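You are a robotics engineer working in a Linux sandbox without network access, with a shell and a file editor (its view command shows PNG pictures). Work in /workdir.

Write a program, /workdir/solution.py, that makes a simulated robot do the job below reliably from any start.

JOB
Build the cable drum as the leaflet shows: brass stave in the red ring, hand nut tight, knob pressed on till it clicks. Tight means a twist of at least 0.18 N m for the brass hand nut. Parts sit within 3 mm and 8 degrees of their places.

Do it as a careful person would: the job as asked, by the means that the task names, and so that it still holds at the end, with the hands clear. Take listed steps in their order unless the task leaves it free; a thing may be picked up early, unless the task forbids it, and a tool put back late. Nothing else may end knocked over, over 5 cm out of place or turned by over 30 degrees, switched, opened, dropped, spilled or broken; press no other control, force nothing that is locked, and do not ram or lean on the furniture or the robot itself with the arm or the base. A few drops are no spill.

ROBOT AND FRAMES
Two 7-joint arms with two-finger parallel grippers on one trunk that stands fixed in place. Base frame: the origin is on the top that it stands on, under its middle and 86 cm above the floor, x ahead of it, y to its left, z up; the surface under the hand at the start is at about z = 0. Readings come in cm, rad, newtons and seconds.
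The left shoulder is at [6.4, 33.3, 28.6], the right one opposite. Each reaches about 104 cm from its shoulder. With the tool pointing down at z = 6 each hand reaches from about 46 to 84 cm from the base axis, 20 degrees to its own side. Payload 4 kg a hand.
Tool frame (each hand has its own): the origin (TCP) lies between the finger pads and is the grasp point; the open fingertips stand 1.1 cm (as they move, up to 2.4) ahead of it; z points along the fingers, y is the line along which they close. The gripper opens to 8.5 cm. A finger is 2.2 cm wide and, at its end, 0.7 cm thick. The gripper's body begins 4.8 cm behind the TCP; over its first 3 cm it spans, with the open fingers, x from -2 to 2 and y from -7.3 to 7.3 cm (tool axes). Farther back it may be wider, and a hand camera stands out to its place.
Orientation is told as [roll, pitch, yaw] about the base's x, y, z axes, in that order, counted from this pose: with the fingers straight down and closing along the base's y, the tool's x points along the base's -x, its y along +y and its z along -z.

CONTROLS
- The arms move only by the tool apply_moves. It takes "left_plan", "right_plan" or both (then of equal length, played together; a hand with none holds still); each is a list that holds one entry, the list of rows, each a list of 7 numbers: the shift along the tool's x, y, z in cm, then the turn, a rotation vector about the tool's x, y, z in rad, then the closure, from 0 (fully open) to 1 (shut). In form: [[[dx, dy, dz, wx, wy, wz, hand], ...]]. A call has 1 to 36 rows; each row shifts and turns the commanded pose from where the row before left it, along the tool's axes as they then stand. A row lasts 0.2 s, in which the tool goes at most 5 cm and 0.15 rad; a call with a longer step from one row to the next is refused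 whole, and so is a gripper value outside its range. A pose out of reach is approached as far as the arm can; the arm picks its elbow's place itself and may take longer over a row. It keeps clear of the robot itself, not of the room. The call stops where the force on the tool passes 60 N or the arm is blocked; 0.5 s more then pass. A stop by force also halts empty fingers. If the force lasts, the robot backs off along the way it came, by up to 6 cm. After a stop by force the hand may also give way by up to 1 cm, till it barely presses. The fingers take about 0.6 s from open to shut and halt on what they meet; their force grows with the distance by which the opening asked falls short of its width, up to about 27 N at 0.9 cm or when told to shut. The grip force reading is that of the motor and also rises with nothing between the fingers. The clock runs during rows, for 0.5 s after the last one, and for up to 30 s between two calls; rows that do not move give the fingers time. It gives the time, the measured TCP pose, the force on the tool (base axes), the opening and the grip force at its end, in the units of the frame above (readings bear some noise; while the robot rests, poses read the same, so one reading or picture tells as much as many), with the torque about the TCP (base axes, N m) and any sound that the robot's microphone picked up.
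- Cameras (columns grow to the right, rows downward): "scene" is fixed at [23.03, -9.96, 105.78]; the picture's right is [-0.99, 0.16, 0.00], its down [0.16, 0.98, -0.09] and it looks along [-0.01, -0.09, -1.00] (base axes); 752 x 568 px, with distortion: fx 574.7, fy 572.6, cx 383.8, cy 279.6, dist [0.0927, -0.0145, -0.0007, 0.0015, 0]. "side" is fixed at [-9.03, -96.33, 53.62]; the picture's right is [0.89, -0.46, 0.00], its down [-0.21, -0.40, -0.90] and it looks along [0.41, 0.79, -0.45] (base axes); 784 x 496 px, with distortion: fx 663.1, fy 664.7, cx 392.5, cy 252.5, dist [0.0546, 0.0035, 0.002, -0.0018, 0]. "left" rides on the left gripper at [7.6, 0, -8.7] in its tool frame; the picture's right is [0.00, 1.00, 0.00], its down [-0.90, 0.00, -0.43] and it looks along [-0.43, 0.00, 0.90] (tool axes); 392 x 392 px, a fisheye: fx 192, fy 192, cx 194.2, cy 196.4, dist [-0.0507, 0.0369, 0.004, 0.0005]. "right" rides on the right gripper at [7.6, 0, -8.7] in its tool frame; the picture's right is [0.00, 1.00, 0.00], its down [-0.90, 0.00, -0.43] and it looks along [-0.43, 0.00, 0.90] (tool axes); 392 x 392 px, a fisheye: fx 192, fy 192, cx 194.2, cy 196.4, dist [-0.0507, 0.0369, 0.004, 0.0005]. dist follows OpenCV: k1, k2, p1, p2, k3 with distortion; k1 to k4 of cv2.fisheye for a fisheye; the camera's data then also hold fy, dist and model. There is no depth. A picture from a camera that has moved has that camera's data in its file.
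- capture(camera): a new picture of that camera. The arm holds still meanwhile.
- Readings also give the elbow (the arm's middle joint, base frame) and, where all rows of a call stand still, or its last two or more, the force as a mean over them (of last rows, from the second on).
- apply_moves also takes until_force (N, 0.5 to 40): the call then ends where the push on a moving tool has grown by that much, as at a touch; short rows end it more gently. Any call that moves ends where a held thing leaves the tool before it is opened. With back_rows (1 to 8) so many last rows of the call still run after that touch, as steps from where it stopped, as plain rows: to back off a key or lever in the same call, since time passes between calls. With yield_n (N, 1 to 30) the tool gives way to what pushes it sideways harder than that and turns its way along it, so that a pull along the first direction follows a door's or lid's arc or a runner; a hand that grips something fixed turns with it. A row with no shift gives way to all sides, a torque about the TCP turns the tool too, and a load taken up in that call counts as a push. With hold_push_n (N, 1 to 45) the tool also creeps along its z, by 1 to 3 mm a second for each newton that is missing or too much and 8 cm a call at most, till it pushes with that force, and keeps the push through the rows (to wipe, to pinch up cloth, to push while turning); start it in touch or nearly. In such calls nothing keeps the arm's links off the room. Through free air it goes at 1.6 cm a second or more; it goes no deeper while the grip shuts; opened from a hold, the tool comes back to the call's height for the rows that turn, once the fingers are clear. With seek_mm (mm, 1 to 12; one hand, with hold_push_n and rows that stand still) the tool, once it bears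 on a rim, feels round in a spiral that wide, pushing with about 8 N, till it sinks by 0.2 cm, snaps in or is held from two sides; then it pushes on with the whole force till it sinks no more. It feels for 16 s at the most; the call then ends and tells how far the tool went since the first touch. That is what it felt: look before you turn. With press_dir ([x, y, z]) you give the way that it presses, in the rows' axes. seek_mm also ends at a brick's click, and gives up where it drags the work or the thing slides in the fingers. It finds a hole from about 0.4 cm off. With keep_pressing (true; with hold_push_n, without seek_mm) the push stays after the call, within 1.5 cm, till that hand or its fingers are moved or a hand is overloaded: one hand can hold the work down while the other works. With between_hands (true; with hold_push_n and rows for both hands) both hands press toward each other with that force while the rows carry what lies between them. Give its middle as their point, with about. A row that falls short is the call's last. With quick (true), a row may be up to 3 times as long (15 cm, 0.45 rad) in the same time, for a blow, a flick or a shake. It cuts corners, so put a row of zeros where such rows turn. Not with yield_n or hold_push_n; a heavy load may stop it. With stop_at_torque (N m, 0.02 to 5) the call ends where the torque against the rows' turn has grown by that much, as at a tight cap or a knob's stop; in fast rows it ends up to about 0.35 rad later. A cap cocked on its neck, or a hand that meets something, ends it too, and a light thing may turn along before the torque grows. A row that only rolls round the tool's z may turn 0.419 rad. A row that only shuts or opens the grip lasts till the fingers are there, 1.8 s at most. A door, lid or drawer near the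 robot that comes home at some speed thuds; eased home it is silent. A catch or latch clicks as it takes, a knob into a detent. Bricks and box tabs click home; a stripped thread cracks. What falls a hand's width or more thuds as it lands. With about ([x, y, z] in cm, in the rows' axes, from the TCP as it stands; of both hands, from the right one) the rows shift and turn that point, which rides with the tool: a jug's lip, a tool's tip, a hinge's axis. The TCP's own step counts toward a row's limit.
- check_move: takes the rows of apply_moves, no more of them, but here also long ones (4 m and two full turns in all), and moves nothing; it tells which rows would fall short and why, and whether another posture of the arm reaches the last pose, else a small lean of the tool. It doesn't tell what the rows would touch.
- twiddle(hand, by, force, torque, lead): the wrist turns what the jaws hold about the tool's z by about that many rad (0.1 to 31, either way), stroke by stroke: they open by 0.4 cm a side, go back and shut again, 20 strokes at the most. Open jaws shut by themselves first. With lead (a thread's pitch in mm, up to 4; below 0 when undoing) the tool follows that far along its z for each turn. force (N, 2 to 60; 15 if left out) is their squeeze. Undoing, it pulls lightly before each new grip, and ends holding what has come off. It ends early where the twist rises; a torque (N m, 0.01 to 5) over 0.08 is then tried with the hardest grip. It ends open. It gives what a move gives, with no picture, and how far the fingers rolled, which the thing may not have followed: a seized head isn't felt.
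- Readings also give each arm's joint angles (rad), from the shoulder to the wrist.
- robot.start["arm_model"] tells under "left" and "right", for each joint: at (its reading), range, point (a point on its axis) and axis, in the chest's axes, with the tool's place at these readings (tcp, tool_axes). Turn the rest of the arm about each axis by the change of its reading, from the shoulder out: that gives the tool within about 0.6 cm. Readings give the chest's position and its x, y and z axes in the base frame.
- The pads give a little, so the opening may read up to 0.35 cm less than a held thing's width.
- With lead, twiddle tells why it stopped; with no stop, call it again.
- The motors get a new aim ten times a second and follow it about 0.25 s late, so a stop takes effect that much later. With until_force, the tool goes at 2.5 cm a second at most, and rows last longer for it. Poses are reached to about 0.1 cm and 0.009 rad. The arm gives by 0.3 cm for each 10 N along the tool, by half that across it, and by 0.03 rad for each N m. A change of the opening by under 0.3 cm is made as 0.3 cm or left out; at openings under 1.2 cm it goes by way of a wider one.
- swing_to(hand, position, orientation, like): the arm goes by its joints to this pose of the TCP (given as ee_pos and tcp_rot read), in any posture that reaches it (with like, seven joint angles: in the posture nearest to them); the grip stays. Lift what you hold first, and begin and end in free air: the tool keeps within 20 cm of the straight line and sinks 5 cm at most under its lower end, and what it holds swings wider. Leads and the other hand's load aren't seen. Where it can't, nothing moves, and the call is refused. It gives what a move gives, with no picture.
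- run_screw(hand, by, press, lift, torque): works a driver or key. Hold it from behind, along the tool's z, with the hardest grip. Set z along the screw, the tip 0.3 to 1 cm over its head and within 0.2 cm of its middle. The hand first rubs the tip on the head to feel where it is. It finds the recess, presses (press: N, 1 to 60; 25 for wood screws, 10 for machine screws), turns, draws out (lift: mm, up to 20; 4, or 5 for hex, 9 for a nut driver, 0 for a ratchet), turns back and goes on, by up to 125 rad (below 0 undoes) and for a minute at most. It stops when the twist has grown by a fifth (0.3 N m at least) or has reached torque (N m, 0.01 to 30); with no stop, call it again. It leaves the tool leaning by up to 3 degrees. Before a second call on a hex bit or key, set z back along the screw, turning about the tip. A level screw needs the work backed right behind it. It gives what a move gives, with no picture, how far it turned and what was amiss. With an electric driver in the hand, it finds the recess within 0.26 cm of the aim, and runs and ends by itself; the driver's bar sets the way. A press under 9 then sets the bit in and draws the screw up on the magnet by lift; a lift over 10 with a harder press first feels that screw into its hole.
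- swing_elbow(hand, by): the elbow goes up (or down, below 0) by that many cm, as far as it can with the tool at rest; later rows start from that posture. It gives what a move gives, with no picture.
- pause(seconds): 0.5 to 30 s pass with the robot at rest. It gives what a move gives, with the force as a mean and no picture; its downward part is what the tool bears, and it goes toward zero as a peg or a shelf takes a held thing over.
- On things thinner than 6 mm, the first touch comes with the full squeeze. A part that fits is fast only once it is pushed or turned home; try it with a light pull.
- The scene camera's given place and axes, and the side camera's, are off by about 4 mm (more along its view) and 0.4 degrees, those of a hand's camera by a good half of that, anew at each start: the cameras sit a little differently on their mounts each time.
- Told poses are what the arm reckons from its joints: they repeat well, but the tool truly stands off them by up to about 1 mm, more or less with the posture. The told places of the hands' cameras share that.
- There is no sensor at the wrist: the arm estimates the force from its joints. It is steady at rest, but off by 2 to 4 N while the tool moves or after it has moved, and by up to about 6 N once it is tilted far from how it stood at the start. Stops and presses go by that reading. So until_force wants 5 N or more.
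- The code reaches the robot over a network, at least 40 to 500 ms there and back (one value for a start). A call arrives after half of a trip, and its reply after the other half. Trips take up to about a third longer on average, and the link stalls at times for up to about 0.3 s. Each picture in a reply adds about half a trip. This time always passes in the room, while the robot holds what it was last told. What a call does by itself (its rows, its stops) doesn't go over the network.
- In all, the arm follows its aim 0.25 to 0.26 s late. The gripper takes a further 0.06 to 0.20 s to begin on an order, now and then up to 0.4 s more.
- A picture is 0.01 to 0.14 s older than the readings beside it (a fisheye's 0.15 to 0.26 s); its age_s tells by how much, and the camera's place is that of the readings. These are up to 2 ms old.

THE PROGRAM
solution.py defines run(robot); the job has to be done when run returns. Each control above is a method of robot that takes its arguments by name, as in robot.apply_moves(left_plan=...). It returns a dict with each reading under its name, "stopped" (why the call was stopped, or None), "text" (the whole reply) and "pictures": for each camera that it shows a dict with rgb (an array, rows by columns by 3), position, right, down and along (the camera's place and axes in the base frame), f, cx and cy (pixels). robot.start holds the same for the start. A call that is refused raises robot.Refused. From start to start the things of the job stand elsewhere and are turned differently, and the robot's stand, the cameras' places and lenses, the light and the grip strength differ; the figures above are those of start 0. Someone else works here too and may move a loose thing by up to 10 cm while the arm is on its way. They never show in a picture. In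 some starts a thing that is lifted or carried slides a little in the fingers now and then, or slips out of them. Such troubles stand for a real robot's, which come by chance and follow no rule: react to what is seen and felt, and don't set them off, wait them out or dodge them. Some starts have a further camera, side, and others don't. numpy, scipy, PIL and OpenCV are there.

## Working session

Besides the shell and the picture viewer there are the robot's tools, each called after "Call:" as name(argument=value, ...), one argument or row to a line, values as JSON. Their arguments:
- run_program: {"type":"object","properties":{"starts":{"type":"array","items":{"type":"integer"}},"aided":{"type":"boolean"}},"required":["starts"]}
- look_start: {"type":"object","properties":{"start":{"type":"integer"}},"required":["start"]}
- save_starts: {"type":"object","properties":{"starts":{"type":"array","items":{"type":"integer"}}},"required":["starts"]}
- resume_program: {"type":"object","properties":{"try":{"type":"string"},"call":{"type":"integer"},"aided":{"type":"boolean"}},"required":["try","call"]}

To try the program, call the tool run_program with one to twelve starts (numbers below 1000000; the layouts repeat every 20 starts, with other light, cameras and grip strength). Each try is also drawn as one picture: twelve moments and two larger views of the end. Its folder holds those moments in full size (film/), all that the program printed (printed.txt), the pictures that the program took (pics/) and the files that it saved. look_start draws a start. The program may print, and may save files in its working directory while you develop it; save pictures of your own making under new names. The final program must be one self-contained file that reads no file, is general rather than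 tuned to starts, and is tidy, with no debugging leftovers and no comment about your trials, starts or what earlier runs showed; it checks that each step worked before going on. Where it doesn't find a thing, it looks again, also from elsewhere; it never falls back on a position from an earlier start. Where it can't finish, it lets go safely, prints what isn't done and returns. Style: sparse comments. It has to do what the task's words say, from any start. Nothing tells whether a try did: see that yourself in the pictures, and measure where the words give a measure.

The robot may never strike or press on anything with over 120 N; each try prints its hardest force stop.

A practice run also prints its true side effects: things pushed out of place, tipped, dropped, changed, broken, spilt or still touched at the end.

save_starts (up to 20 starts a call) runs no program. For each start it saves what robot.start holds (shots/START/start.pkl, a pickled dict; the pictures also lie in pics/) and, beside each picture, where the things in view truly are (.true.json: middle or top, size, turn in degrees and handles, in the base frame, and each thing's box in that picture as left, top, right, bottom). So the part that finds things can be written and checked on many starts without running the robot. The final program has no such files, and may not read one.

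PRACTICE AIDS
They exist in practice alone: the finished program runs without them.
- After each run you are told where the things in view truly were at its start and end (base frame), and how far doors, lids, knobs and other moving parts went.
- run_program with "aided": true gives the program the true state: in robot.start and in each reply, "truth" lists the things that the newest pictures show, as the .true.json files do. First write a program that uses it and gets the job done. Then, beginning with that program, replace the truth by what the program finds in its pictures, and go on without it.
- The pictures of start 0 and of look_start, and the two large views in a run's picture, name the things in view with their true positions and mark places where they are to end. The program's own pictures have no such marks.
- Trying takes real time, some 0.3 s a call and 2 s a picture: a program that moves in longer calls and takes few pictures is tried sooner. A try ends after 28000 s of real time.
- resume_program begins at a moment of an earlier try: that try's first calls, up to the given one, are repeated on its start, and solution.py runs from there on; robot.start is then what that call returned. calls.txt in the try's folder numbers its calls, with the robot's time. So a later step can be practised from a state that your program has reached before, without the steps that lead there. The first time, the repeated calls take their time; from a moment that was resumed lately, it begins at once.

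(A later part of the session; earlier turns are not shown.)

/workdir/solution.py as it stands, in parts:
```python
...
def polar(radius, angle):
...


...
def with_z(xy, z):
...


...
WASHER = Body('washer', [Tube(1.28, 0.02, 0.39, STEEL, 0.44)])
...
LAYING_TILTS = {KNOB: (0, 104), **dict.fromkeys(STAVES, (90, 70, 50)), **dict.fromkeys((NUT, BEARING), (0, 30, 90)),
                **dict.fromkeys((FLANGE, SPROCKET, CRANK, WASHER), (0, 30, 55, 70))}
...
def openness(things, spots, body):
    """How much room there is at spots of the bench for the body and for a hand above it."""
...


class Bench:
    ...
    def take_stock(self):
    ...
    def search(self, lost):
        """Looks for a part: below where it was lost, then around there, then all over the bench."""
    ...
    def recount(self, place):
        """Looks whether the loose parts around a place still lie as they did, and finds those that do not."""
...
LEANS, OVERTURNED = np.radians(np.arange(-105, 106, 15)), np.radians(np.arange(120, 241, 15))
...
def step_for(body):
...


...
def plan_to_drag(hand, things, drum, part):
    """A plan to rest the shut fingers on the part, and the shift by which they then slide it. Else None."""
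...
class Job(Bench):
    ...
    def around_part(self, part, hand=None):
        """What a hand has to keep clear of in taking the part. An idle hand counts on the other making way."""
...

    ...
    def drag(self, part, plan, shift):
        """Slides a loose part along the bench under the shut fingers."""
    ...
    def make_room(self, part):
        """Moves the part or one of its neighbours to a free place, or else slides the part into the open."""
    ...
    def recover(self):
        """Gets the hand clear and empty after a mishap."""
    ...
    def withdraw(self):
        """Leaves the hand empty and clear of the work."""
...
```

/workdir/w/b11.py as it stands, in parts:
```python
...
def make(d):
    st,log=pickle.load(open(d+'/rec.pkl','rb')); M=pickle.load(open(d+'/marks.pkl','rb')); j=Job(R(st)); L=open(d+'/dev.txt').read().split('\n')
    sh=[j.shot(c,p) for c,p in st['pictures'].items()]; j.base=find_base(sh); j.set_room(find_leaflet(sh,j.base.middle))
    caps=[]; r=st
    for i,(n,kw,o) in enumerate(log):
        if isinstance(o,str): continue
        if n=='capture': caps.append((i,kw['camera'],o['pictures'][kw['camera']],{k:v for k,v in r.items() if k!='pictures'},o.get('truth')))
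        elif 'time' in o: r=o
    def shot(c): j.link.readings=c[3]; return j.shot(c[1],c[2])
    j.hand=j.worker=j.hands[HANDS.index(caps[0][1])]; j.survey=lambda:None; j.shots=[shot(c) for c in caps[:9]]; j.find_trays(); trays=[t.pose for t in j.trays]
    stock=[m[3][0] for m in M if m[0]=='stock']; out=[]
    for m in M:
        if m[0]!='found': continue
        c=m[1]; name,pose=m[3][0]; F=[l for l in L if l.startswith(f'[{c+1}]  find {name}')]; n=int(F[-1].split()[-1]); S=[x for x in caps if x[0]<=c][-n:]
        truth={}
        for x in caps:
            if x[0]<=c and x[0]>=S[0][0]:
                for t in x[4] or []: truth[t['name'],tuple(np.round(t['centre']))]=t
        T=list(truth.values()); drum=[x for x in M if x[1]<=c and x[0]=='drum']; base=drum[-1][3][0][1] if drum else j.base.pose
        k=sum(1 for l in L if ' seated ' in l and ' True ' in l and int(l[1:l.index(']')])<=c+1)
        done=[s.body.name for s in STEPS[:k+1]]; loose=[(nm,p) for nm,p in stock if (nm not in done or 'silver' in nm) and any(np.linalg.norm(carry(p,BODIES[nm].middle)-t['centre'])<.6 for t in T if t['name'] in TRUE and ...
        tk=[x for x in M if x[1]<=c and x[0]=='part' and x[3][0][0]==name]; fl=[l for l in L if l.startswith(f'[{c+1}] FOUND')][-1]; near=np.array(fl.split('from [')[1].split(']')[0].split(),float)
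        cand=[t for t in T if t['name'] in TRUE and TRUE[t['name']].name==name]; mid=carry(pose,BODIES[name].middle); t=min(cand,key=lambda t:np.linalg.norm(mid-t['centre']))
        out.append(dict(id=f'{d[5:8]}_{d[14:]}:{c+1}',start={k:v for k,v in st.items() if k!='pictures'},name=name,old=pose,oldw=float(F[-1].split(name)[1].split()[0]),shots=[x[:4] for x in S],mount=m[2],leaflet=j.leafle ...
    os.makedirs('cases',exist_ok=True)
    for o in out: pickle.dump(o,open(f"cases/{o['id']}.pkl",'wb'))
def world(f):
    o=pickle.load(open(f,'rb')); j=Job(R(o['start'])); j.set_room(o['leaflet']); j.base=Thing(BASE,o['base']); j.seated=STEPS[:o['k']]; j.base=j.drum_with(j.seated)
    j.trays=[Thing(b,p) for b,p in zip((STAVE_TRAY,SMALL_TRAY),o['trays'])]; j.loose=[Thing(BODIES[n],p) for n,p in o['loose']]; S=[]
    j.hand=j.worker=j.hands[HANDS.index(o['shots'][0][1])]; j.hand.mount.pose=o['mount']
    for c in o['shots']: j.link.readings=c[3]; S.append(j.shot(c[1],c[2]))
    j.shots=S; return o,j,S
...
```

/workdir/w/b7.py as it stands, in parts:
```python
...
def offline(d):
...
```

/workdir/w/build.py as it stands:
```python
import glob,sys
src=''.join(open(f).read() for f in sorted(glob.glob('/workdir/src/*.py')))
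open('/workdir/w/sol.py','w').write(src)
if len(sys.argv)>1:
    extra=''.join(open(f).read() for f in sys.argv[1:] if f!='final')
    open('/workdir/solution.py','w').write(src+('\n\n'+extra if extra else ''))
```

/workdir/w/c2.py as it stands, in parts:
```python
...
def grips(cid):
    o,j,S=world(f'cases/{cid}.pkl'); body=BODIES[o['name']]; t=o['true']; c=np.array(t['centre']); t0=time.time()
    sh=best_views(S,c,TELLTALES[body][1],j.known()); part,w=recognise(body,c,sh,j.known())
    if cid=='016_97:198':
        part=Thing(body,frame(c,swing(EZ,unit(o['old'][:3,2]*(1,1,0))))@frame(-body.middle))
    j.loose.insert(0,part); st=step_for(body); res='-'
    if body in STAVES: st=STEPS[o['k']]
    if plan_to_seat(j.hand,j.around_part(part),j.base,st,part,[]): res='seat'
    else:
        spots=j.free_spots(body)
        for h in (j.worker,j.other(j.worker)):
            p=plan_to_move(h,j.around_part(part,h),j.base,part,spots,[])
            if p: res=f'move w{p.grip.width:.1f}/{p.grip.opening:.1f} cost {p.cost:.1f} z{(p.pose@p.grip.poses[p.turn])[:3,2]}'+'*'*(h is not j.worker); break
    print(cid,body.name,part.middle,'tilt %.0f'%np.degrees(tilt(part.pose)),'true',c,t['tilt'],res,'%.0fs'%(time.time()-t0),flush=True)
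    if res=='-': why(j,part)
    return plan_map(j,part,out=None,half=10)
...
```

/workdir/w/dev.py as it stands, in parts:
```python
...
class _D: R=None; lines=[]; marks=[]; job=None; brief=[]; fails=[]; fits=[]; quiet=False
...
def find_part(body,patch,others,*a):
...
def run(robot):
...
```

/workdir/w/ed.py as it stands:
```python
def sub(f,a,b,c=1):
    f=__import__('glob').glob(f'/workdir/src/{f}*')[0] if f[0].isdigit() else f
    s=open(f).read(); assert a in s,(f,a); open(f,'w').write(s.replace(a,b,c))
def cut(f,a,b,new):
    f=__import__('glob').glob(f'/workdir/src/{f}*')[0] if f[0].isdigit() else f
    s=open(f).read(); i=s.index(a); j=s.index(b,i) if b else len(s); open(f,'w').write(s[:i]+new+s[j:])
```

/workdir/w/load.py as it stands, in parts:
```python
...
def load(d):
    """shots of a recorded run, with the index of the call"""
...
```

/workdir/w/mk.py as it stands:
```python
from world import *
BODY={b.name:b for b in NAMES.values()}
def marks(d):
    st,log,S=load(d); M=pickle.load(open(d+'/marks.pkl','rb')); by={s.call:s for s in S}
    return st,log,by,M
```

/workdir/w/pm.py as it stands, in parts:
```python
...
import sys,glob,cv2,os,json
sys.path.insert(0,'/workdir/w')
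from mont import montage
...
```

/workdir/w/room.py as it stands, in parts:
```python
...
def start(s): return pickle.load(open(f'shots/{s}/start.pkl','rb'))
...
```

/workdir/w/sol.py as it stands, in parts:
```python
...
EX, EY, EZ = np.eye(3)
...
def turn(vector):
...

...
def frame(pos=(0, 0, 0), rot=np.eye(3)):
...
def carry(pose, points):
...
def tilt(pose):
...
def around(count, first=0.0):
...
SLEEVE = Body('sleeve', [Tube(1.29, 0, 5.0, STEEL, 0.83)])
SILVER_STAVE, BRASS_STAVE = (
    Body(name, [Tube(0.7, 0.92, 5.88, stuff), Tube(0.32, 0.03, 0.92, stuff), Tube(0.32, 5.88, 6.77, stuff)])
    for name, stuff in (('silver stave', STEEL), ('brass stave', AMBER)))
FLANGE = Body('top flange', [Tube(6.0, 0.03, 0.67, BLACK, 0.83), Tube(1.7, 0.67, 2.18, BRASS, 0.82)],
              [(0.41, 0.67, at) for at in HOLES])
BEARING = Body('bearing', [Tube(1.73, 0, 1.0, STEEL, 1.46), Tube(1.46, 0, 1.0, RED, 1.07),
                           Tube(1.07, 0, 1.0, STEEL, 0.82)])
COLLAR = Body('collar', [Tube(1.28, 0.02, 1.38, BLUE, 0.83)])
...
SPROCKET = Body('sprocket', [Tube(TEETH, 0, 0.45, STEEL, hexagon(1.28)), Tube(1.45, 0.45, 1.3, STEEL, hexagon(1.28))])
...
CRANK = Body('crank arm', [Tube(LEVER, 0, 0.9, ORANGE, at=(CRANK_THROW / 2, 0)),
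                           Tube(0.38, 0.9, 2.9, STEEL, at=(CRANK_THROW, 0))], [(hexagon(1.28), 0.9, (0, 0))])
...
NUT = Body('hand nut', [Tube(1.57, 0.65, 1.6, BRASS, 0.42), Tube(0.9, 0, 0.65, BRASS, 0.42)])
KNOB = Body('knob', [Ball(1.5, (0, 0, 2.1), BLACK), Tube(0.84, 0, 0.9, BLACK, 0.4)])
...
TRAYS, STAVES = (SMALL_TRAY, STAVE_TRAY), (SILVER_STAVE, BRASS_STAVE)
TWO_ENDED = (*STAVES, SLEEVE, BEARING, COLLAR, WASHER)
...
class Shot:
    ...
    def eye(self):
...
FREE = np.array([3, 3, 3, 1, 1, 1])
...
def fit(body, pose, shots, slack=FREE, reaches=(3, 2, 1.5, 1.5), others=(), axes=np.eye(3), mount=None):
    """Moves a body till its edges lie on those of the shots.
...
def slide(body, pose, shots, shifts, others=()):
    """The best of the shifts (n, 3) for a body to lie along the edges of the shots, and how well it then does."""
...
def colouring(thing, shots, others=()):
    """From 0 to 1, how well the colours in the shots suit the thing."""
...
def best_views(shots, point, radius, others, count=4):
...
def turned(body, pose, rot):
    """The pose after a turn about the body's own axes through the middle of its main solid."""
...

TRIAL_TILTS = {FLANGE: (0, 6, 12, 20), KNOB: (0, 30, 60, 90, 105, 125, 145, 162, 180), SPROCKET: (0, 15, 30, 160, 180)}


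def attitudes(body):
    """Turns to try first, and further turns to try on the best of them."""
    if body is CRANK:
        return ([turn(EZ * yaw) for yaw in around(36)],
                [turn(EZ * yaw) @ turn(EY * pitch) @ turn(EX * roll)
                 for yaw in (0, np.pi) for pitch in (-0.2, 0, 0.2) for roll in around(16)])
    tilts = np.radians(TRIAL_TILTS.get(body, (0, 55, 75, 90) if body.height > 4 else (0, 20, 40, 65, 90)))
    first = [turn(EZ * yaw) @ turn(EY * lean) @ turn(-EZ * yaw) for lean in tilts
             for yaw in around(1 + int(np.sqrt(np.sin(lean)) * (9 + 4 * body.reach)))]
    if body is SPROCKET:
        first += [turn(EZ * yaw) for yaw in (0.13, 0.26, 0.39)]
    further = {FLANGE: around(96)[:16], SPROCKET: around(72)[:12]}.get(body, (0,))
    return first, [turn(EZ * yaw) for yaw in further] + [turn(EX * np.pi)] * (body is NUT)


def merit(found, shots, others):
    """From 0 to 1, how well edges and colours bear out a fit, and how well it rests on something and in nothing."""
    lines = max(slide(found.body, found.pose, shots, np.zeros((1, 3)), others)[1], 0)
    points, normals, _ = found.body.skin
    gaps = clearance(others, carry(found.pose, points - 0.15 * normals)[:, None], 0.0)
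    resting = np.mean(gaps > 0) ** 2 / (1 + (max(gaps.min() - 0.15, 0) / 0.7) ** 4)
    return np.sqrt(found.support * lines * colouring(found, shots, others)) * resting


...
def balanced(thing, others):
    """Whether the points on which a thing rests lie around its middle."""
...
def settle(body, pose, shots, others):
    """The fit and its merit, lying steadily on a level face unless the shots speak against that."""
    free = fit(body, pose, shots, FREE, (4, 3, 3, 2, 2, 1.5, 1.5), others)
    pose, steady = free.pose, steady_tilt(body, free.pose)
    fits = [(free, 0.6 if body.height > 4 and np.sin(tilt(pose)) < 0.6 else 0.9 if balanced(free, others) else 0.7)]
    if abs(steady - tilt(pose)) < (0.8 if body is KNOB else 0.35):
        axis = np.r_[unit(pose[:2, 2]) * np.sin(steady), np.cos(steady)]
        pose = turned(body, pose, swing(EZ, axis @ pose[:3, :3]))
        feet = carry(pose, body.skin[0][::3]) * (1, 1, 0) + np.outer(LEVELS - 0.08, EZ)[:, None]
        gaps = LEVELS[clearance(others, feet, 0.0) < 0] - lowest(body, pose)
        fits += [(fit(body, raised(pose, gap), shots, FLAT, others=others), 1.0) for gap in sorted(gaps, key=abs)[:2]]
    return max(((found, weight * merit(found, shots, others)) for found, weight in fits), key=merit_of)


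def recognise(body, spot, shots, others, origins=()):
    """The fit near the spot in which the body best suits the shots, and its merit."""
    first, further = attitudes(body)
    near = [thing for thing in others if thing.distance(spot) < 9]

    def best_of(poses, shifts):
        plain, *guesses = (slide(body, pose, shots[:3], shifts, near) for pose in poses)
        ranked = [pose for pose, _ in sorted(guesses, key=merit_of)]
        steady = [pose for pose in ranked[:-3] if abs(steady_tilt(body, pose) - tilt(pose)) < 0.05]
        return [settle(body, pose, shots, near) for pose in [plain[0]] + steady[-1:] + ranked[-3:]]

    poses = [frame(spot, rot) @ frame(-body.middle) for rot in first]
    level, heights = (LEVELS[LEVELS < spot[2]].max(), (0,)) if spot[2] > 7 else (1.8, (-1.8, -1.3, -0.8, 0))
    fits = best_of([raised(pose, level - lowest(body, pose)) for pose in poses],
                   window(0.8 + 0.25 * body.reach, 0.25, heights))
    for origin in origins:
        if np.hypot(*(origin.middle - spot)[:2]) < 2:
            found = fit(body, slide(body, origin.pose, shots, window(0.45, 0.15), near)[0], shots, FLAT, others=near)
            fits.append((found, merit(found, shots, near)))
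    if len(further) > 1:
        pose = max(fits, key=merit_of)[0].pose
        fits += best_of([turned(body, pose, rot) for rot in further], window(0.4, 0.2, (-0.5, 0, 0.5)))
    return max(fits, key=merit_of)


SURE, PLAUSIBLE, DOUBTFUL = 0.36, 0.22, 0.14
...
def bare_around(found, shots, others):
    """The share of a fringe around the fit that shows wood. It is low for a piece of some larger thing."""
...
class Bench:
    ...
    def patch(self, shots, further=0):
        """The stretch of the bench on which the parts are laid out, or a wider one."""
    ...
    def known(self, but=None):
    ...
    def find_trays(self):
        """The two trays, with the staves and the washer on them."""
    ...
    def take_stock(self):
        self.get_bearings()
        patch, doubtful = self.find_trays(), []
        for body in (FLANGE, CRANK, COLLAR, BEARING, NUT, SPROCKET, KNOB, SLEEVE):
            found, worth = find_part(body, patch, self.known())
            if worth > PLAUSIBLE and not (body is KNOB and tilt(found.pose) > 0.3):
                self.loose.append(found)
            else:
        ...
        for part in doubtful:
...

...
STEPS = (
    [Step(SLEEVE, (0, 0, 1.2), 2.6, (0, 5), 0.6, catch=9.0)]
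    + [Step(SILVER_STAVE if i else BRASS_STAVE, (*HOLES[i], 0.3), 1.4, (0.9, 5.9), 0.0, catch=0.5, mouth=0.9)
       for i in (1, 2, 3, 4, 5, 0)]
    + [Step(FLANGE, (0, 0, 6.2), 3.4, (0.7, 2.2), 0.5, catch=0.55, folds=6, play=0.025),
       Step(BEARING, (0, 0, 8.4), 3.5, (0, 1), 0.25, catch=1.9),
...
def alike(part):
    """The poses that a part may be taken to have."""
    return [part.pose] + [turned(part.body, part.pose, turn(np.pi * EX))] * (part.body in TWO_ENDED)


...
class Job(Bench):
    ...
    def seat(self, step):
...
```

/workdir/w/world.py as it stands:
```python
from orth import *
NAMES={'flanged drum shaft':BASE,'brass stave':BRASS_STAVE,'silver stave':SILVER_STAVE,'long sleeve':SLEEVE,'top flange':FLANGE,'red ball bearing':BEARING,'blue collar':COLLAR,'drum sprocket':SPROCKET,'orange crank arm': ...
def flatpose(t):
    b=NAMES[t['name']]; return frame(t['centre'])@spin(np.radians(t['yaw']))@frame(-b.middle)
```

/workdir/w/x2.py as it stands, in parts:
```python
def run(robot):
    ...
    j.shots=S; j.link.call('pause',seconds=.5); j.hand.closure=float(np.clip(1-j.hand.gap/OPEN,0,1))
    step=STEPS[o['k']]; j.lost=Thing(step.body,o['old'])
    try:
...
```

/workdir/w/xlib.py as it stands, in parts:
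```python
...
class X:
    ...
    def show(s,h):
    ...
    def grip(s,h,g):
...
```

```bash
cd /workdir; export OMP_NUM_THREADS=1; cat > w/c5.py <<'E'
"""cases from the resumed run 019"""
from b11 import *
o=pickle.load(open('cases/016_93:284.pkl','rb')); st,log=pickle.load(open('runs/019_start93/rec.pkl','rb')); M=pickle.load(open('runs/019_start93/marks.pkl','rb'))
caps=[]
for i,(n,kw,r_) in enumerate(log):
    if isinstance(r_,str): continue
    if n=='capture': caps.append((i,kw['camera'],r_['pictures'][kw['camera']],{k:v for k,v in r.items() if k!='pictures'},r_.get('truth')))
    elif 'time' in r_: r=r_
for c,n in ((61,2),(68,4),(116,2),(124,4),(205,4)):
    S=[x for x in caps if x[0]<c][-n:]; t=min((t for t in S[-1][4] if t['name']=='silver stave'),key=lambda t:np.linalg.norm(np.subtract(t['centre'],(39.4,25.7,3.8))))
    p=dict(o,id=f'019_93:{c}',name='silver stave',shots=[x[:4] for x in S],true=t,near=np.array([40.22,26.4,1]),origin=None,old=frame(np.array(t['centre'])-3.4*EZ),oldw=0,skip=[np.argmin([np.linalg.norm(carry(o['base'],s.seat[:3,3])[:2]-(40.2,26.4)) for s in STEPS[:7]])])
    pickle.dump(p,open(f"cases/{p['id']}.pkl",'wb')); print(p['id'],t,p['skip'])
E
python3 w/c5.py; sed -i "s/j.seated=STEPS\[:o\['k'\]\];/j.seated=[s for i,s in enumerate(STEPS[:o['k']]) if i not in o.get('skip',[])];/" w/b11.py
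cat > w/c4.py <<'E'
from b11 import *
ims=[]
for cid in ('019_93:68','019_93:124','019_93:205'):
    o,j,S=world(f'cases/{cid}.pkl'); body=SILVER_STAVE; c=np.array(o['true']['centre']); others=j.known(); sh=best_views(S,c,1.2,others)
    R=[]
    for yaw in around(24):
        pose=frame(c,turn(EZ*yaw)@turn(EY*np.radians(o['true']['tilt'])))@frame(-body.middle); f=fit(body,pose,sh,FREE,(3,2,1.5,1.5),others); R.append((f,merit(f,sh,others)))
    f,m=max(R,key=merit_of); print(cid,c,f.middle,np.degrees(tilt(f.pose)),'merit',m,f.support,balanced(f,others),len(sh),'bare',bare_around(f,sh,[x for x in others if x.body not in TRAYS]))
    g,w=recognise(body,c,sh,others); print('   ',g.middle,np.degrees(tilt(g.pose)),w)
    ims.append(show(S[-4:],[f,g],c,6,out=None))
cv2.imwrite('pics/v.png',np.vstack(ims)[...,::-1])
E
python3 w/c4.py
```

```text
019_93:61 {'name': 'silver stave', 'centre': [39.4, 25.7, 3.8], 'size': [1.4, 1.4, 6.8], 'yaw': -104.0, 'tilt': 23, 'foot_top_z': [0.3, 7.3]} [np.int64(5)]
019_93:68 {'name': 'silver stave', 'centre': [39.4, 25.7, 3.8], 'size': [1.4, 1.4, 6.8], 'yaw': -104.0, 'tilt': 23, 'foot_top_z': [0.3, 7.3]} [np.int64(5)]
019_93:116 {'name': 'silver stave', 'centre': [39.1, 25.5, 3.7], 'size': [1.4, 1.4, 6.8], 'yaw': -115.0, 'tilt': 30, 'foot_top_z': [0.3, 7.1]} [np.int64(5)]
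019_93:124 {'name': 'silver stave', 'centre': [39.1, 25.5, 3.7], 'size': [1.4, 1.4, 6.8], 'yaw': -115.0, 'tilt': 30, 'foot_top_z': [0.3, 7.1]} [np.int64(5)]
019_93:205 {'name': 'silver stave', 'centre': [39.1, 25.5, 3.7], 'size': [1.4, 1.4, 6.8], 'yaw': -114.0, 'tilt': 29, 'foot_top_z': [0.3, 7.1]} [np.int64(5)]
019_93:68 [39.4 25.7  3.8] [39.4  25.7   3.72] 22.026808392827427 merit 0.41490939354446654 0.6739988709347408 True 4 bare 1.0
    [38.66 25.07  3.37] 4.517745487845102e-06 0.23396967226280405
019_93:124 [39.1 25.5  3.7] [39.12 25.49  3.69] 29.949903405640843 merit 0.41041458694480376 0.6112790772982111 True 4 bare 1.0
    [38.62 25.08  2.65] 58.60984397070704 0.1785438347192019
019_93:205 [39.1 25.5  3.7] [39.14 25.55  3.63] 28.2832101695368 merit 0.38891028004413986 0.6052103523221913 True 4 bare 1.0
    [39.07 24.93  3.36] 50.63334975187871 0.1521316162758266
```

View /workdir/pics/v.png

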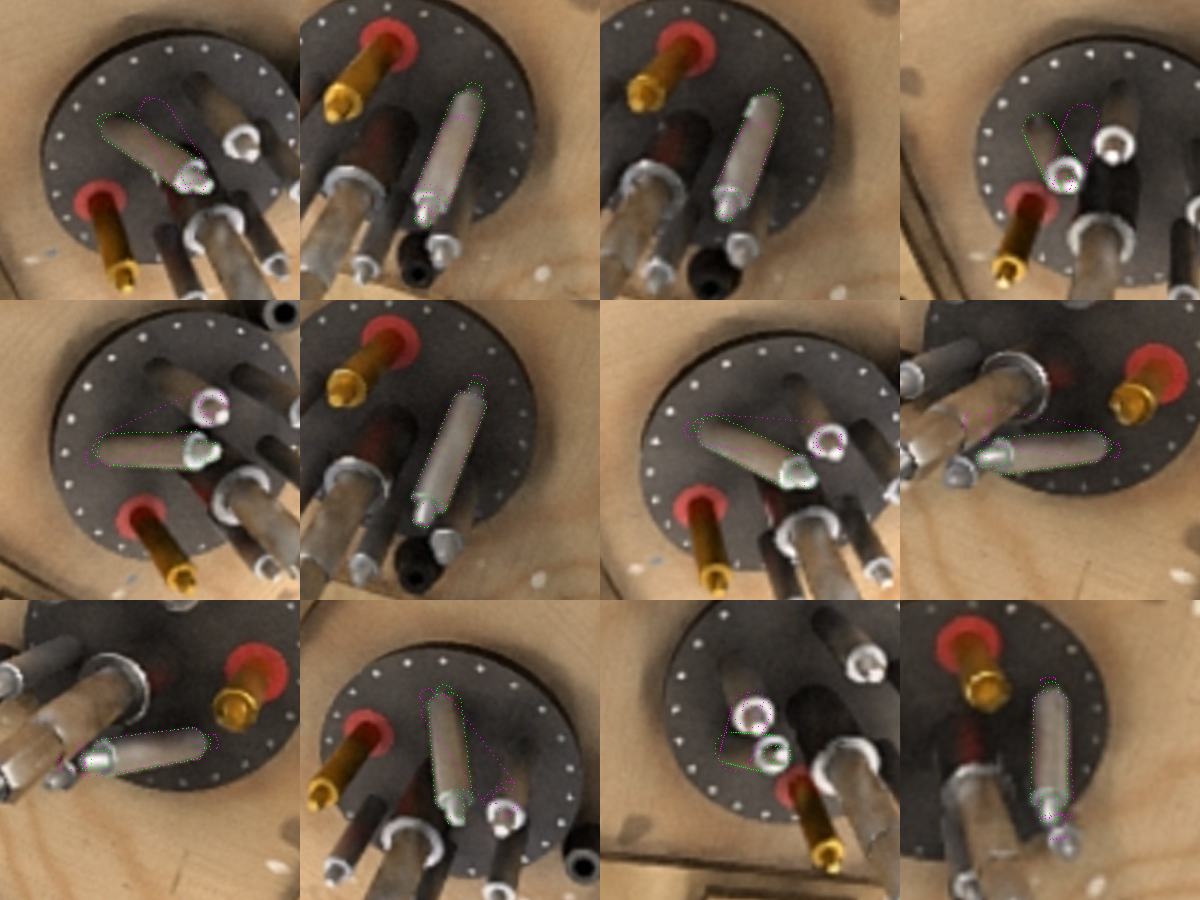

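```bash
cd /workdir; export OMP_NUM_THREADS=1; python3 - <<'E'
import sys; sys.path.insert(0,'/workdir/w')
from ed import *
sub('40',"(0, 55, 75, 90) if body.height > 4","(0, 27, 55, 75, 90) if body.height > 4")
sub('40',"np.sin(tilt(pose)) < 0.6 else 0.9","np.sin(tilt(pose)) < 0.3 else 0.9")
E
sed -i "s/if body in STAVES: st=STEPS\[o\['k'\]\]/if body in STAVES: st=STEPS[o.get('skip',[o['k']])[0]]/" w/c2.py
python3 w/c2.py 019_93:68 019_93:124; python3 w/b11.py; cat w/b7.py w/b8.py
```

```text
019_93:68 silver stave [39.41 25.7   3.72] tilt 22 true [39.4 25.7  3.8] 23 seat 9s
019_93:124 silver stave [39.13 25.49  3.68] tilt 30 true [39.1 25.5  3.7] 30 seat 28s
016_80:785 knob n 4 true tilt 104 old 0.34 e0.08 t-11 new 0.34 e0.08 t-11 12s
016_85:510 washer n 18 true tilt 173 old 0.23 e11.82 t59 new 0.25 e13.06 t83 40s
016_87:588 crank arm n 2 true tilt 172 old 0.42 e2.09 t-161 new 0.50 e0.09 t-3 4s
016_93:284 top flange n 4 true tilt 43 old 0.37 e0.09 t-1 new 0.14 e0.98 t-10 11s
016_94:711 knob n 2 true tilt 87 old 0.38 e0.11 t9 new 0.39 e0.08 t0 3s
016_97:547 hand nut n 2 true tilt 0 old 0.37 e0.41 t18 new 0.37 e0.41 t18 1s
016_97:198 silver stave n 27 true tilt 90 old 0.20 e0.72 t-15 new 0.23 e0.05 t-0 51s
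016_99:114 silver stave n 4 true tilt 90 old 0.33 e0.05 t-0 new 0.22 e1.20 t-0 7s
016_99:639 knob n 2 true tilt 85 old 0.40 e0.13 t-19 new 0.42 e0.10 t2 1s
019_93:116 silver stave n 2 true tilt 30 old 0.00 e0.00 t-30 new 0.36 e0.02 t0 6s
019_93:124 silver stave n 4 true tilt 30 old 0.00 e0.00 t-30 new 0.36 e0.03 t-0 8s
019_93:61 silver stave n 2 true tilt 23 old 0.00 e0.00 t-23 new 0.37 e0.05 t-1 6s
019_93:205 silver stave n 4 true tilt 29 old 0.00 e0.00 t-29 new 0.35 e0.10 t-1 11s
019_93:68 silver stave n 4 true tilt 23 old 0.00 e0.00 t-23 new 0.37 e0.08 t-1 9s
103 bad old/new [12  5]
# candidates of the stock-taking on recorded surveys, with their features
from mk import *
import sol
from multiprocessing import Pool
class R:
    Refused=Exception
    def __init__(s,st): s.start=st
class Off(Job):
    def park(s,h): pass
    def survey(s): s.shots=s.rec
def offline(d):
    st,log,S=load(d); j=Off(R(st)); S=[x for x in S if x.cam in HANDS][:9]; j.rec=S; j.get_bearings(); j.hand=j.hands[HANDS.index(S[0].cam)]; j.hand.mount=S[0].mount
    T={}
    for o in [st]+[l[2] for l in log[:S[-1].call+1]]:
        for t in (o.get('truth') or []) if not isinstance(o,str) else []: T[t['name']]=t
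    return j,T,st,log
def feats(f,shots,others):
    masked=[t for t in others if t.body not in (SMALL_TRAY,STAVE_TRAY)]; pts=carry(f.pose,f.body.skin[0])
    return dict(sup=f.support,lines=max(slide(f.body,f.pose,shots,np.zeros((1,3)),others)[1],0),col=colouring(f,shots,others),gap=float(clearance(others,pts,np.zeros(len(pts)))),n=0,bare=bare_around(f,shots,masked),views=len(shots))
def one(d):
    out=[]
    try:
        j,T,st,log=offline(d); b0=j.base.middle; patch=j.find_trays()
    except Exception as e: print(d,'FAIL',repr(e)); return out
    if 'flanged drum shaft' not in T: T={t['name']:t for t in truth(int(d.split('start')[1]))}
    print(d[5:],'base',(b0-T['flanged drum shaft']['centre']).round(1),(j.base.middle-T['flanged drum shaft']['centre']).round(2),'leaf',local(j.leaflet,j.base.middle)[:2].round(),'%.0f'%np.degrees(heading(j.leaflet)),flush=True) if 'v' in sys.argv else 0
    for body in (FLANGE,CRANK,COLLAR,BEARING,NUT,SPROCKET,KNOB,SLEEVE,SILVER_STAVE,WASHER):
        t=[t for n,t in T.items() if NAMES.get(n) is body]
        if not t: continue
        t=t[0] if body not in(SILVER_STAVE,WASHER) else dict(centre=(0,0,99),tilt=0); others=j.known(); masked=[x for x in others if x.body not in (SMALL_TRAY,STAVE_TRAY)]
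        sp,sc=patch.spots(*TELLTALES[body],masked); C=[]
        for k,(p,c) in enumerate(zip(sp[:7],sc)):
            sh=best_views(patch.shots,p,TELLTALES[body][1],others)
            if not sh or c/max(sc[0],.02)<.25: continue
            f,w=recognise(body,p,sh,others); e=np.linalg.norm(f.middle-t['centre']); tl=np.degrees(tilt(f.pose)); tt=t['tilt']
            if body in TWO_ENDED: tl,tt=min(tl,180-tl),min(tt,180-tt)
            C.append((f,w,e)); out.append(dict(d=d,name=body.name,k=k,sc=c,share=c/max(sc[0],.02),w=w,e=e,tl=tl,tt=tt,at=f.middle,**feats(f,sh,others)))
        good=[c for c in C if c[2]<1]
        if good: j.loose.append(max(good,key=lambda c:c[1])[0])
        elif t['centre'][2]<50: print(d,body.name,'no true candidate',t['centre'],t['tilt'],flush=True)
    return out
if __name__=='__main__':
    ds=sorted(sum([glob.glob(f'runs/{r}_start*') for r in sys.argv[1:]],[]))
    with Pool(2) as p: O=sum(p.map(one,ds,1),[])
    pickle.dump(O,open('/tmp/cands.pkl','wb'))
from mk import *
O=pickle.load(open('/tmp/cands.pkl','rb'))
F=eval('lambda o:'+(sys.argv[1] if len(sys.argv)>1 else "o['w']*o['share']**.3*o['bare']**1.5"))
def line(o): return f"{o['d'][6:8]}_{o['d'][14:]} {F(o):.2f} w{o['w']:.2f} s{o['sup']:.2f} l{o['lines']:.2f} c{o['col']:.2f} b{o['bare']:.2f} sh{o['share']:.2f} sc{o['sc']:.2f} n{o['n']} {o['at'].round(1)}"
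for nm in sorted({o['name'] for o in O}):
    A=[o for o in O if o['name']==nm]; T=[max([o for o in A if o['d']==d and o['e']<1],key=F,default=None) for d in {o['d'] for o in A}]; T=sorted([t for t in T if t],key=F)
    N=sorted([o for o in A if o['e']>2.5],key=F,reverse=True)
    print(nm,'true',len(T),'med %.2f'%np.median([F(t) for t in T] or [0]),'tilt errs',[(t['d'][14:],round(t['tl']),t['tt']) for t in T if abs(t['tl']-t['tt'])>6])
    for o in T[:2]: print('   T',line(o))
    for o in N[:2]: print('   F',line(o))
```

```bash
cd /workdir; export OMP_NUM_THREADS=1; ls -l --time-style=full-iso runs/01[789]_start*/dev.txt | cut -c30-; sed -i "s/^    step=STEPS\[o\['k'\]\]; j.lost=Thing(step.body,o\['old'\])/&; same=[t for t in j.loose if t.body is step.body]; j.trays+=same; j.loose=[t for t in j.loose if t not in same]/" w/x2.py; python3 w/build.py w/dev.py w/x2.py; cat > w/b12.py <<'E'
"""b12.py RUN... : the stock-taking on recorded surveys, against the truth"""
from b7 import *
def stock(d):
    try: j,T,st,log=offline(d); patch=j.find_trays()
    except Exception as e: print(d,'FAIL',repr(e)); return
    if 'flanged drum shaft' not in T: return
    out=[]
    for body in (FLANGE,CRANK,COLLAR,BEARING,NUT,SPROCKET,KNOB,SLEEVE):
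        t=[t for n,t in T.items() if NAMES.get(n) is body]
        f,w=find_part(body,patch,j.known())
        if w>PLAUSIBLE: j.loose.append(f)
        if not t: continue
        t=t[0]; e=np.linalg.norm(f.middle-t['centre']); tl=np.degrees(tilt(f.pose)); tt=t['tilt']
        if body in TWO_ENDED: tl,tt=min(tl,180-tl),min(tt,180-tt)
        if e>.3 or abs(tl-tt)>5 or w<.26: out.append(f'{body.name} w{w:.2f} e{e:.2f} t{tl:.0f}/{tt}')
    print(d[5:],out,flush=True)
if __name__=='__main__':
    with Pool(2) as p: p.map(stock,sorted(sum([glob.glob(f'runs/{r}_start*') for r in sys.argv[1:]],[])),1)
E
time python3 w/b12.py 013 014 016
```

```text
 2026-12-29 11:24:21.255079265 +0000 runs/017_start80/dev.txt
 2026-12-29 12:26:22.735762687 +0000 runs/018_start97/dev.txt
 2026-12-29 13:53:34.151332629 +0000 runs/019_start93/dev.txt
runs/013_start22 FAIL FileNotFoundError(2, 'No such file or directory')
runs/013_start25 FAIL FileNotFoundError(2, 'No such file or directory')
runs/013_start27 FAIL FileNotFoundError(2, 'No such file or directory')
runs/013_start33 FAIL FileNotFoundError(2, 'No such file or directory')
runs/013_start35 FAIL FileNotFoundError(2, 'No such file or directory')
runs/014_start40 FAIL FileNotFoundError(2, 'No such file or directory')
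014_start42 []
runs/013_start21 FAIL FileNotFoundError(2, 'No such file or directory')
runs/013_start24 FAIL FileNotFoundError(2, 'No such file or directory')
runs/013_start26 FAIL FileNotFoundError(2, 'No such file or directory')
runs/013_start29 FAIL FileNotFoundError(2, 'No such file or directory')
runs/013_start36 FAIL FileNotFoundError(2, 'No such file or directory')
runs/014_start41 FAIL FileNotFoundError(2, 'No such file or directory')
runs/014_start43 FAIL FileNotFoundError(2, 'No such file or directory')
runs/014_start44 FAIL FileNotFoundError(2, 'No such file or directory')
runs/014_start45 FAIL FileNotFoundError(2, 'No such file or directory')
runs/014_start46 FAIL FileNotFoundError(2, 'No such file or directory')
runs/014_start47 FAIL FileNotFoundError(2, 'No such file or directory')
runs/014_start48 FAIL FileNotFoundError(2, 'No such file or directory')
runs/014_start49 FAIL FileNotFoundError(2, 'No such file or directory')
runs/014_start53 FAIL FileNotFoundError(2, 'No such file or directory')
runs/014_start55 FAIL FileNotFoundError(2, 'No such file or directory')
016_start80 []
016_start85 []
016_start87 ['crank arm w0.35 e2.06 t171/7', 'bearing w0.13 e26.13 t83/0', 'knob w0.25 e0.08 t87/104']
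016_start91 []
016_start92 ['sleeve w0.18 e1.28 t90/90']
016_start93 []
016_start94 []
016_start95 []
016_start97 ['bearing w0.24 e0.07 t0/0']
016_start98 []
016_start99 ['knob w0.43 e0.15 t87/104']
real	3m11.891s
user	6m1.116s
sys	0m4.413s
```

```bash
cd /workdir; export OMP_NUM_THREADS=1; for s in 87 92 97 99; do grep -m12 " find " runs/016_start$s/dev.txt | head -10 | cut -c1-120 | grep -E "crank|bearing|sleeve|knob"; echo; done; ls runs | cut -c1-3 | uniq -c; ls runs/*/rec.pkl | wc -l; ls runs/015_start60 runs/015_start60/pics | head -30; cat w/mk.py | head -40
cat > w/c4.py <<'E'
from b7 import *
from sn import show
j,T,st,log=offline('runs/016_start87'); patch=j.find_trays(); t=T['orange crank arm']; print(t); c=np.array(t['centre']); others=j.known()
sh=best_views(patch.shots,c,2.5,others); f,w=find_part(CRANK,patch,others); print(f.middle,np.degrees(tilt(f.pose)),w,merit(f,sh,others),f.support,colouring(f,sh,others),slide(CRANK,f.pose,sh,np.zeros((1,3)),others)[1],balanced(f,others))
M=pickle.load(open('runs/016_start87/marks.pkl','rb')); old=[m[3][0][1] for m in M if m[0]=='stock' and m[3][0][0]=='crank arm'][0]
g,w=settle(CRANK,old,sh,others); print(g.middle,np.degrees(tilt(g.pose)),w,merit(g,sh,others),g.support,colouring(g,sh,others),slide(CRANK,g.pose,sh,np.zeros((1,3)),others)[1],balanced(g,others))
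show(sh,[f,g],c,7,size=400)
E
python3 w/c4.py
```

```text
[30]  find crank arm 0.42 [ 40.51 -42.58   2.85] | err [ 0.01 -0.08 -0.05] tilt 9.1/7 dyaw -0.6 9
[30]  find bearing 0.11 [31.34 -6.42  2.7 ] | err [11.84 39.98  1.2 ] tilt 70.9/0 9
[30]  find knob 0.24 [ 26.46 -25.65   1.56] | err [-0.04 -0.05  0.06] tilt 104.0/104 9
[30]  find sleeve 0.37 [ 23.55 -26.51   1.29] | err [ 0.15 -0.01 -0.01] tilt 90.0/90 9
[37]  find bearing 0.13 [-2.17 20.33  1.3 ] | err [-21.67  66.73  -0.2 ] tilt 23.7/0 2
[44]  find bearing 0.20 [ 19.5  -46.46   1.5 ] | err [ 0.   -0.06 -0.  ] tilt 0.0/0 4

[30]  find crank arm 0.48 [15.98  2.59  1.87] | err [-0.02 -0.11 -0.03] tilt 30.7/29 dyaw -0.6 9
[30]  find bearing 0.36 [10.4   9.79  1.5 ] | err [0.1  0.09 0.1 ] tilt 35.9/35 9
[30]  find knob 0.45 [27.99 17.88  2.79] | err [ 0.09 -0.02 -0.01] tilt 0.0/0 9
[30]  find sleeve 0.18 [43.91  8.44  1.29] | err [-0.59  1.14 -0.01] tilt 90.0/90 9
[36]  find sleeve 0.42 [44.55  7.36  1.29] | err [ 0.05  0.06 -0.01] tilt 90.0/90 2
[52]  find sleeve 0.49 [48.03 13.89  1.29] | err [ 0.03 -0.01 -0.01] tilt 90.0/90 2

[32]  find crank arm 0.44 [29.5  -1.69  3.25] | err [-0.    0.11 -0.05] tilt 0.0/0 dyaw 0.5 9
[32]  find bearing 0.24 [10.17 -2.1   0.5 ] | err [ 0.07  0.   -0.  ] tilt 0.0/0 9
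[32]  find knob 0.41 [27.7   6.34  2.79] | err [ 0.1   0.04 -0.01] tilt 0.0/0 9
[32]  find sleeve 0.43 [35.69  9.39  1.29] | err [-0.01 -0.01 -0.01] tilt 90.0/90 9

[30]  find crank arm 0.46 [22.13  9.21  2.45] | err [ 0.03  0.01 -0.05] tilt 0.0/0 dyaw 1.3 9
[30]  find bearing 0.34 [12.33  1.51  0.5 ] | err [ 0.03  0.01 -0.  ] tilt 0.0/0 9
[30]  find knob 0.40 [40.11 16.35  1.57] | err [ 0.11 -0.05  0.07] tilt 104.0/104 9
[30]  find sleeve 0.42 [27.62 23.72  1.29] | err [ 0.02  0.02 -0.01] tilt 90.0/90 9
[52]  find sleeve 0.39 [28.29 22.79  1.29] | err [-0.01 -0.01 -0.01] tilt 90.0/90 2

      1 002
      1 003
      1 004
      1 005
      4 006
     12 007
      4 008
      1 009
     12 010
      1 011
     12 012
     10 013
     12 014
     12 015
     11 016
      1 017
      1 018
      1 019
44
runs/015_start60:
calls.txt
film
film.png
pics
printed.txt
solution.py

runs/015_start60/pics:
000_left.json
000_left.png
000_right.json
000_right.png
000_scene.json
000_scene.png
000_side.json
000_side.png
008_right.json
008_right.png
012_right.json
012_right.png
015_right.json
015_right.png
019_right.json
019_right.png
023_right.json
023_right.png
026_right.json
026_right.png
030_right.json
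from world import *
BODY={b.name:b for b in NAMES.values()}
def marks(d):
    st,log,S=load(d); M=pickle.load(open(d+'/marks.pkl','rb')); by={s.call:s for s in S}
    return st,log,by,M
{'name': 'orange crank arm', 'centre': [40.5, -42.5, 2.9], 'size': [8.2, 2.8, 2.9], 'yaw': -48.0, 'tilt': 7, 'foot_top_z': [0.9, 4.9]}
[ 40.52 -42.26   0.86] 170.65935384400413 0.353279160774983 0.41821149984570216 0.6794779438450873 0.556192880394752 0.7317625682731338 True
[ 40.51 -42.58   2.85] 9.084530764527173 0.4479835963752089 0.4977595515280099 0.6618528830230598 0.5485899669020647 0.6823856405425776 True
```

View /workdir/pics/v.png

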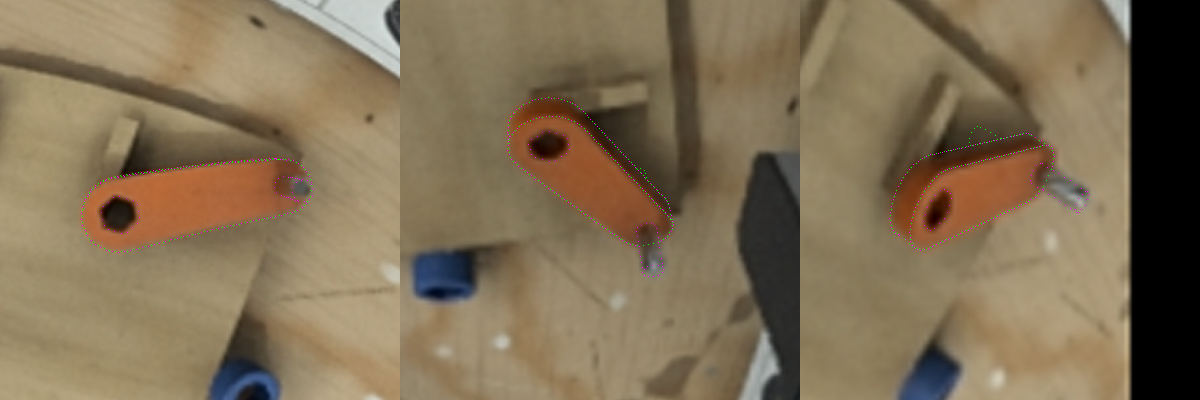

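```bash
cd /workdir; export OMP_NUM_THREADS=1; ls runs/*/rec.pkl | cut -c6-8 | uniq -c; python3 - <<'E'
import sys; sys.path.insert(0,'/workdir/w')
from ed import *
cut('40',"def attitudes(body):","def merit(",'''def attitudes(body):
    """Turns to try first, and rounds of further turns to try on the best fit so far."""
    if body is CRANK:
        return ([turn(EZ * yaw) for yaw in around(36)],
                [turn(EZ * yaw) @ turn(EY * pitch) @ turn(EX * roll)
                 for yaw in (0, np.pi) for pitch in (-0.2, 0, 0.2) for roll in around(16)], [OVERTURN])
    tilts = np.radians(TRIAL_TILTS.get(body, (0, 27, 55, 75, 90) if body.height > 4 else (0, 20, 40, 65, 90)))
    first = [turn(EZ * yaw) @ turn(EY * lean) @ turn(-EZ * yaw) for lean in tilts
             for yaw in around(1 + int(np.sqrt(np.sin(lean)) * (9 + 4 * body.reach)))]
    if body is FLANGE:
        return first, [turn(EZ * yaw) for yaw in around(96)[:16]]
    if body is SPROCKET:
        return first + [turn(EZ * yaw) for yaw in (0.13, 0.26, 0.39)], [turn(EZ * yaw) for yaw in around(72)[:12]]
    return (first, [np.eye(3), OVERTURN]) if body is NUT else (first,)


''')
sub('40',"TRIAL_TILTS = {","OVERTURN = turn(np.pi * EX)\nTRIAL_TILTS = {")
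sub('40',"first, further = attitudes(body)","first, *rounds = attitudes(body)")
sub('40',"    if len(further) > 1:\n","    for further in rounds:\n")
sub('80',"turned(part.body, part.pose, turn(np.pi * EX))","turned(part.body, part.pose, OVERTURN)")
sub('70',"not (body is KNOB and tilt(found.pose) > 0.3)","(body in TWO_ENDED or tilt(found.pose) < (0.3 if body is KNOB else 0.7))")
E
python3 w/build.py; python3 w/b11.py 87:588 & sleep 3; timeout 570 python3 w/b12.py 016 012 2>&1 | grep -v FileNotFound
```

```text
      4 006
     12 007
      4 008
      6 010
      1 011
      2 012
      1 014
     11 016
      1 017
      1 018
      1 019
016_87:588 crank arm n 2 true tilt 172 old 0.42 e2.09 t-161 new 0.50 e0.09 t-3 4s
1 bad old/new [1 0]
012_start7 ['knob w0.24 e0.09 t104/104']
012_start16 ['bearing w0.31 e0.18 t37/31']
016_start80 []
016_start85 []
016_start91 []
016_start87 ['bearing w0.13 e26.13 t83/0', 'knob w0.25 e0.08 t87/104']
016_start92 ['sleeve w0.18 e1.28 t90/90']
016_start93 []
016_start94 []
016_start95 []
016_start97 ['bearing w0.24 e0.07 t0/0']
016_start98 []
016_start99 ['knob w0.43 e0.15 t87/104']
```

```bash
cd /workdir; python3 w/build.py w/dev.py w/x2.py; cp -r src src_020
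```

```text
(no output)
```

Call:
resume_program(
  try="016_start80",
  call=247,
  aided=true,
)

```text
start 80: the simulator could not run this start; take another
```

```bash
cd /workdir; cut -c1-170 runs/020_start80/dev.txt
```

```text
cut: runs/020_start80/dev.txt: No such file or directory
```

```bash
cd /workdir
cat > w/x3.py <<'E'

def _test(R):
    global ways_out,LEANS
    j=Job(R); j.take_stock(); k=int(R.start['pictures']['scene']['rgb'].sum())%6
    body=(SILVER_STAVE,)*4+(WASHER,KNOB); body=body[k]; _D.step=step_for(body)
    if body is KNOB: LAYING_TILTS[KNOB]=(104,)
    j.make_room([p for p in j.loose if p.body is body][-1]); part=j.search(j.lost); j.lost=None; j.loose.insert(0,part)
    real,leans=ways_out,LEANS
    for n,angle in enumerate((0,.8)):
        a=np.arctan2(part.pose[1,2],part.pose[0,2]); things=j.around_part(part)
        S=with_z(polar(7,a+np.array([angle,-angle,np.pi+angle,np.pi-angle])),0); S=S[np.argsort(-openness(things,part.middle*(1,1,0)+S,body))]
        ways_out=lambda *a:list(S); LEANS=np.radians([60,-60,45]) if (k+n)%2 else leans
        planned=plan_to_drag(j.hand,things,j.base,part); LEANS=leans
        if not planned: print('no plan'); continue
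        tool=planned[0].pose@planned[0].grip.poses[planned[0].turn]; i=len(R.log)
        try: j.drag(part,*planned)
        except Trouble as t: print(t); j.recover()
        F=[o[j.hand.side+'_wrist_force'] for _,_,o in R.log[i:] if not isinstance(o,str) and 'time' in o][-3:-1]
        new=j.search(j.lost) if j.lost else j.loose.pop(0); j.lost=None; j.loose.insert(0,new)
        print(body.name,'angle',angle,'lean %.0f'%np.degrees(np.arccos(-tool[2,2])),'asked',planned[1][:2].round(1),'went',(new.middle-part.middle)[:2].round(1),'F',F); part=new
    t=j.link.readings['time']; n=len(_D.brief); j.recount(j.trays[1].middle); print('recount %.0f s'%(j.link.readings['time']-t),_D.brief[n:]); j.withdraw()
_run=_test
E
python3 w/build.py w/dev.py w/x3.py; python3 -c "import ast;ast.parse(open('solution.py').read())"
```

```text
(no output)
```

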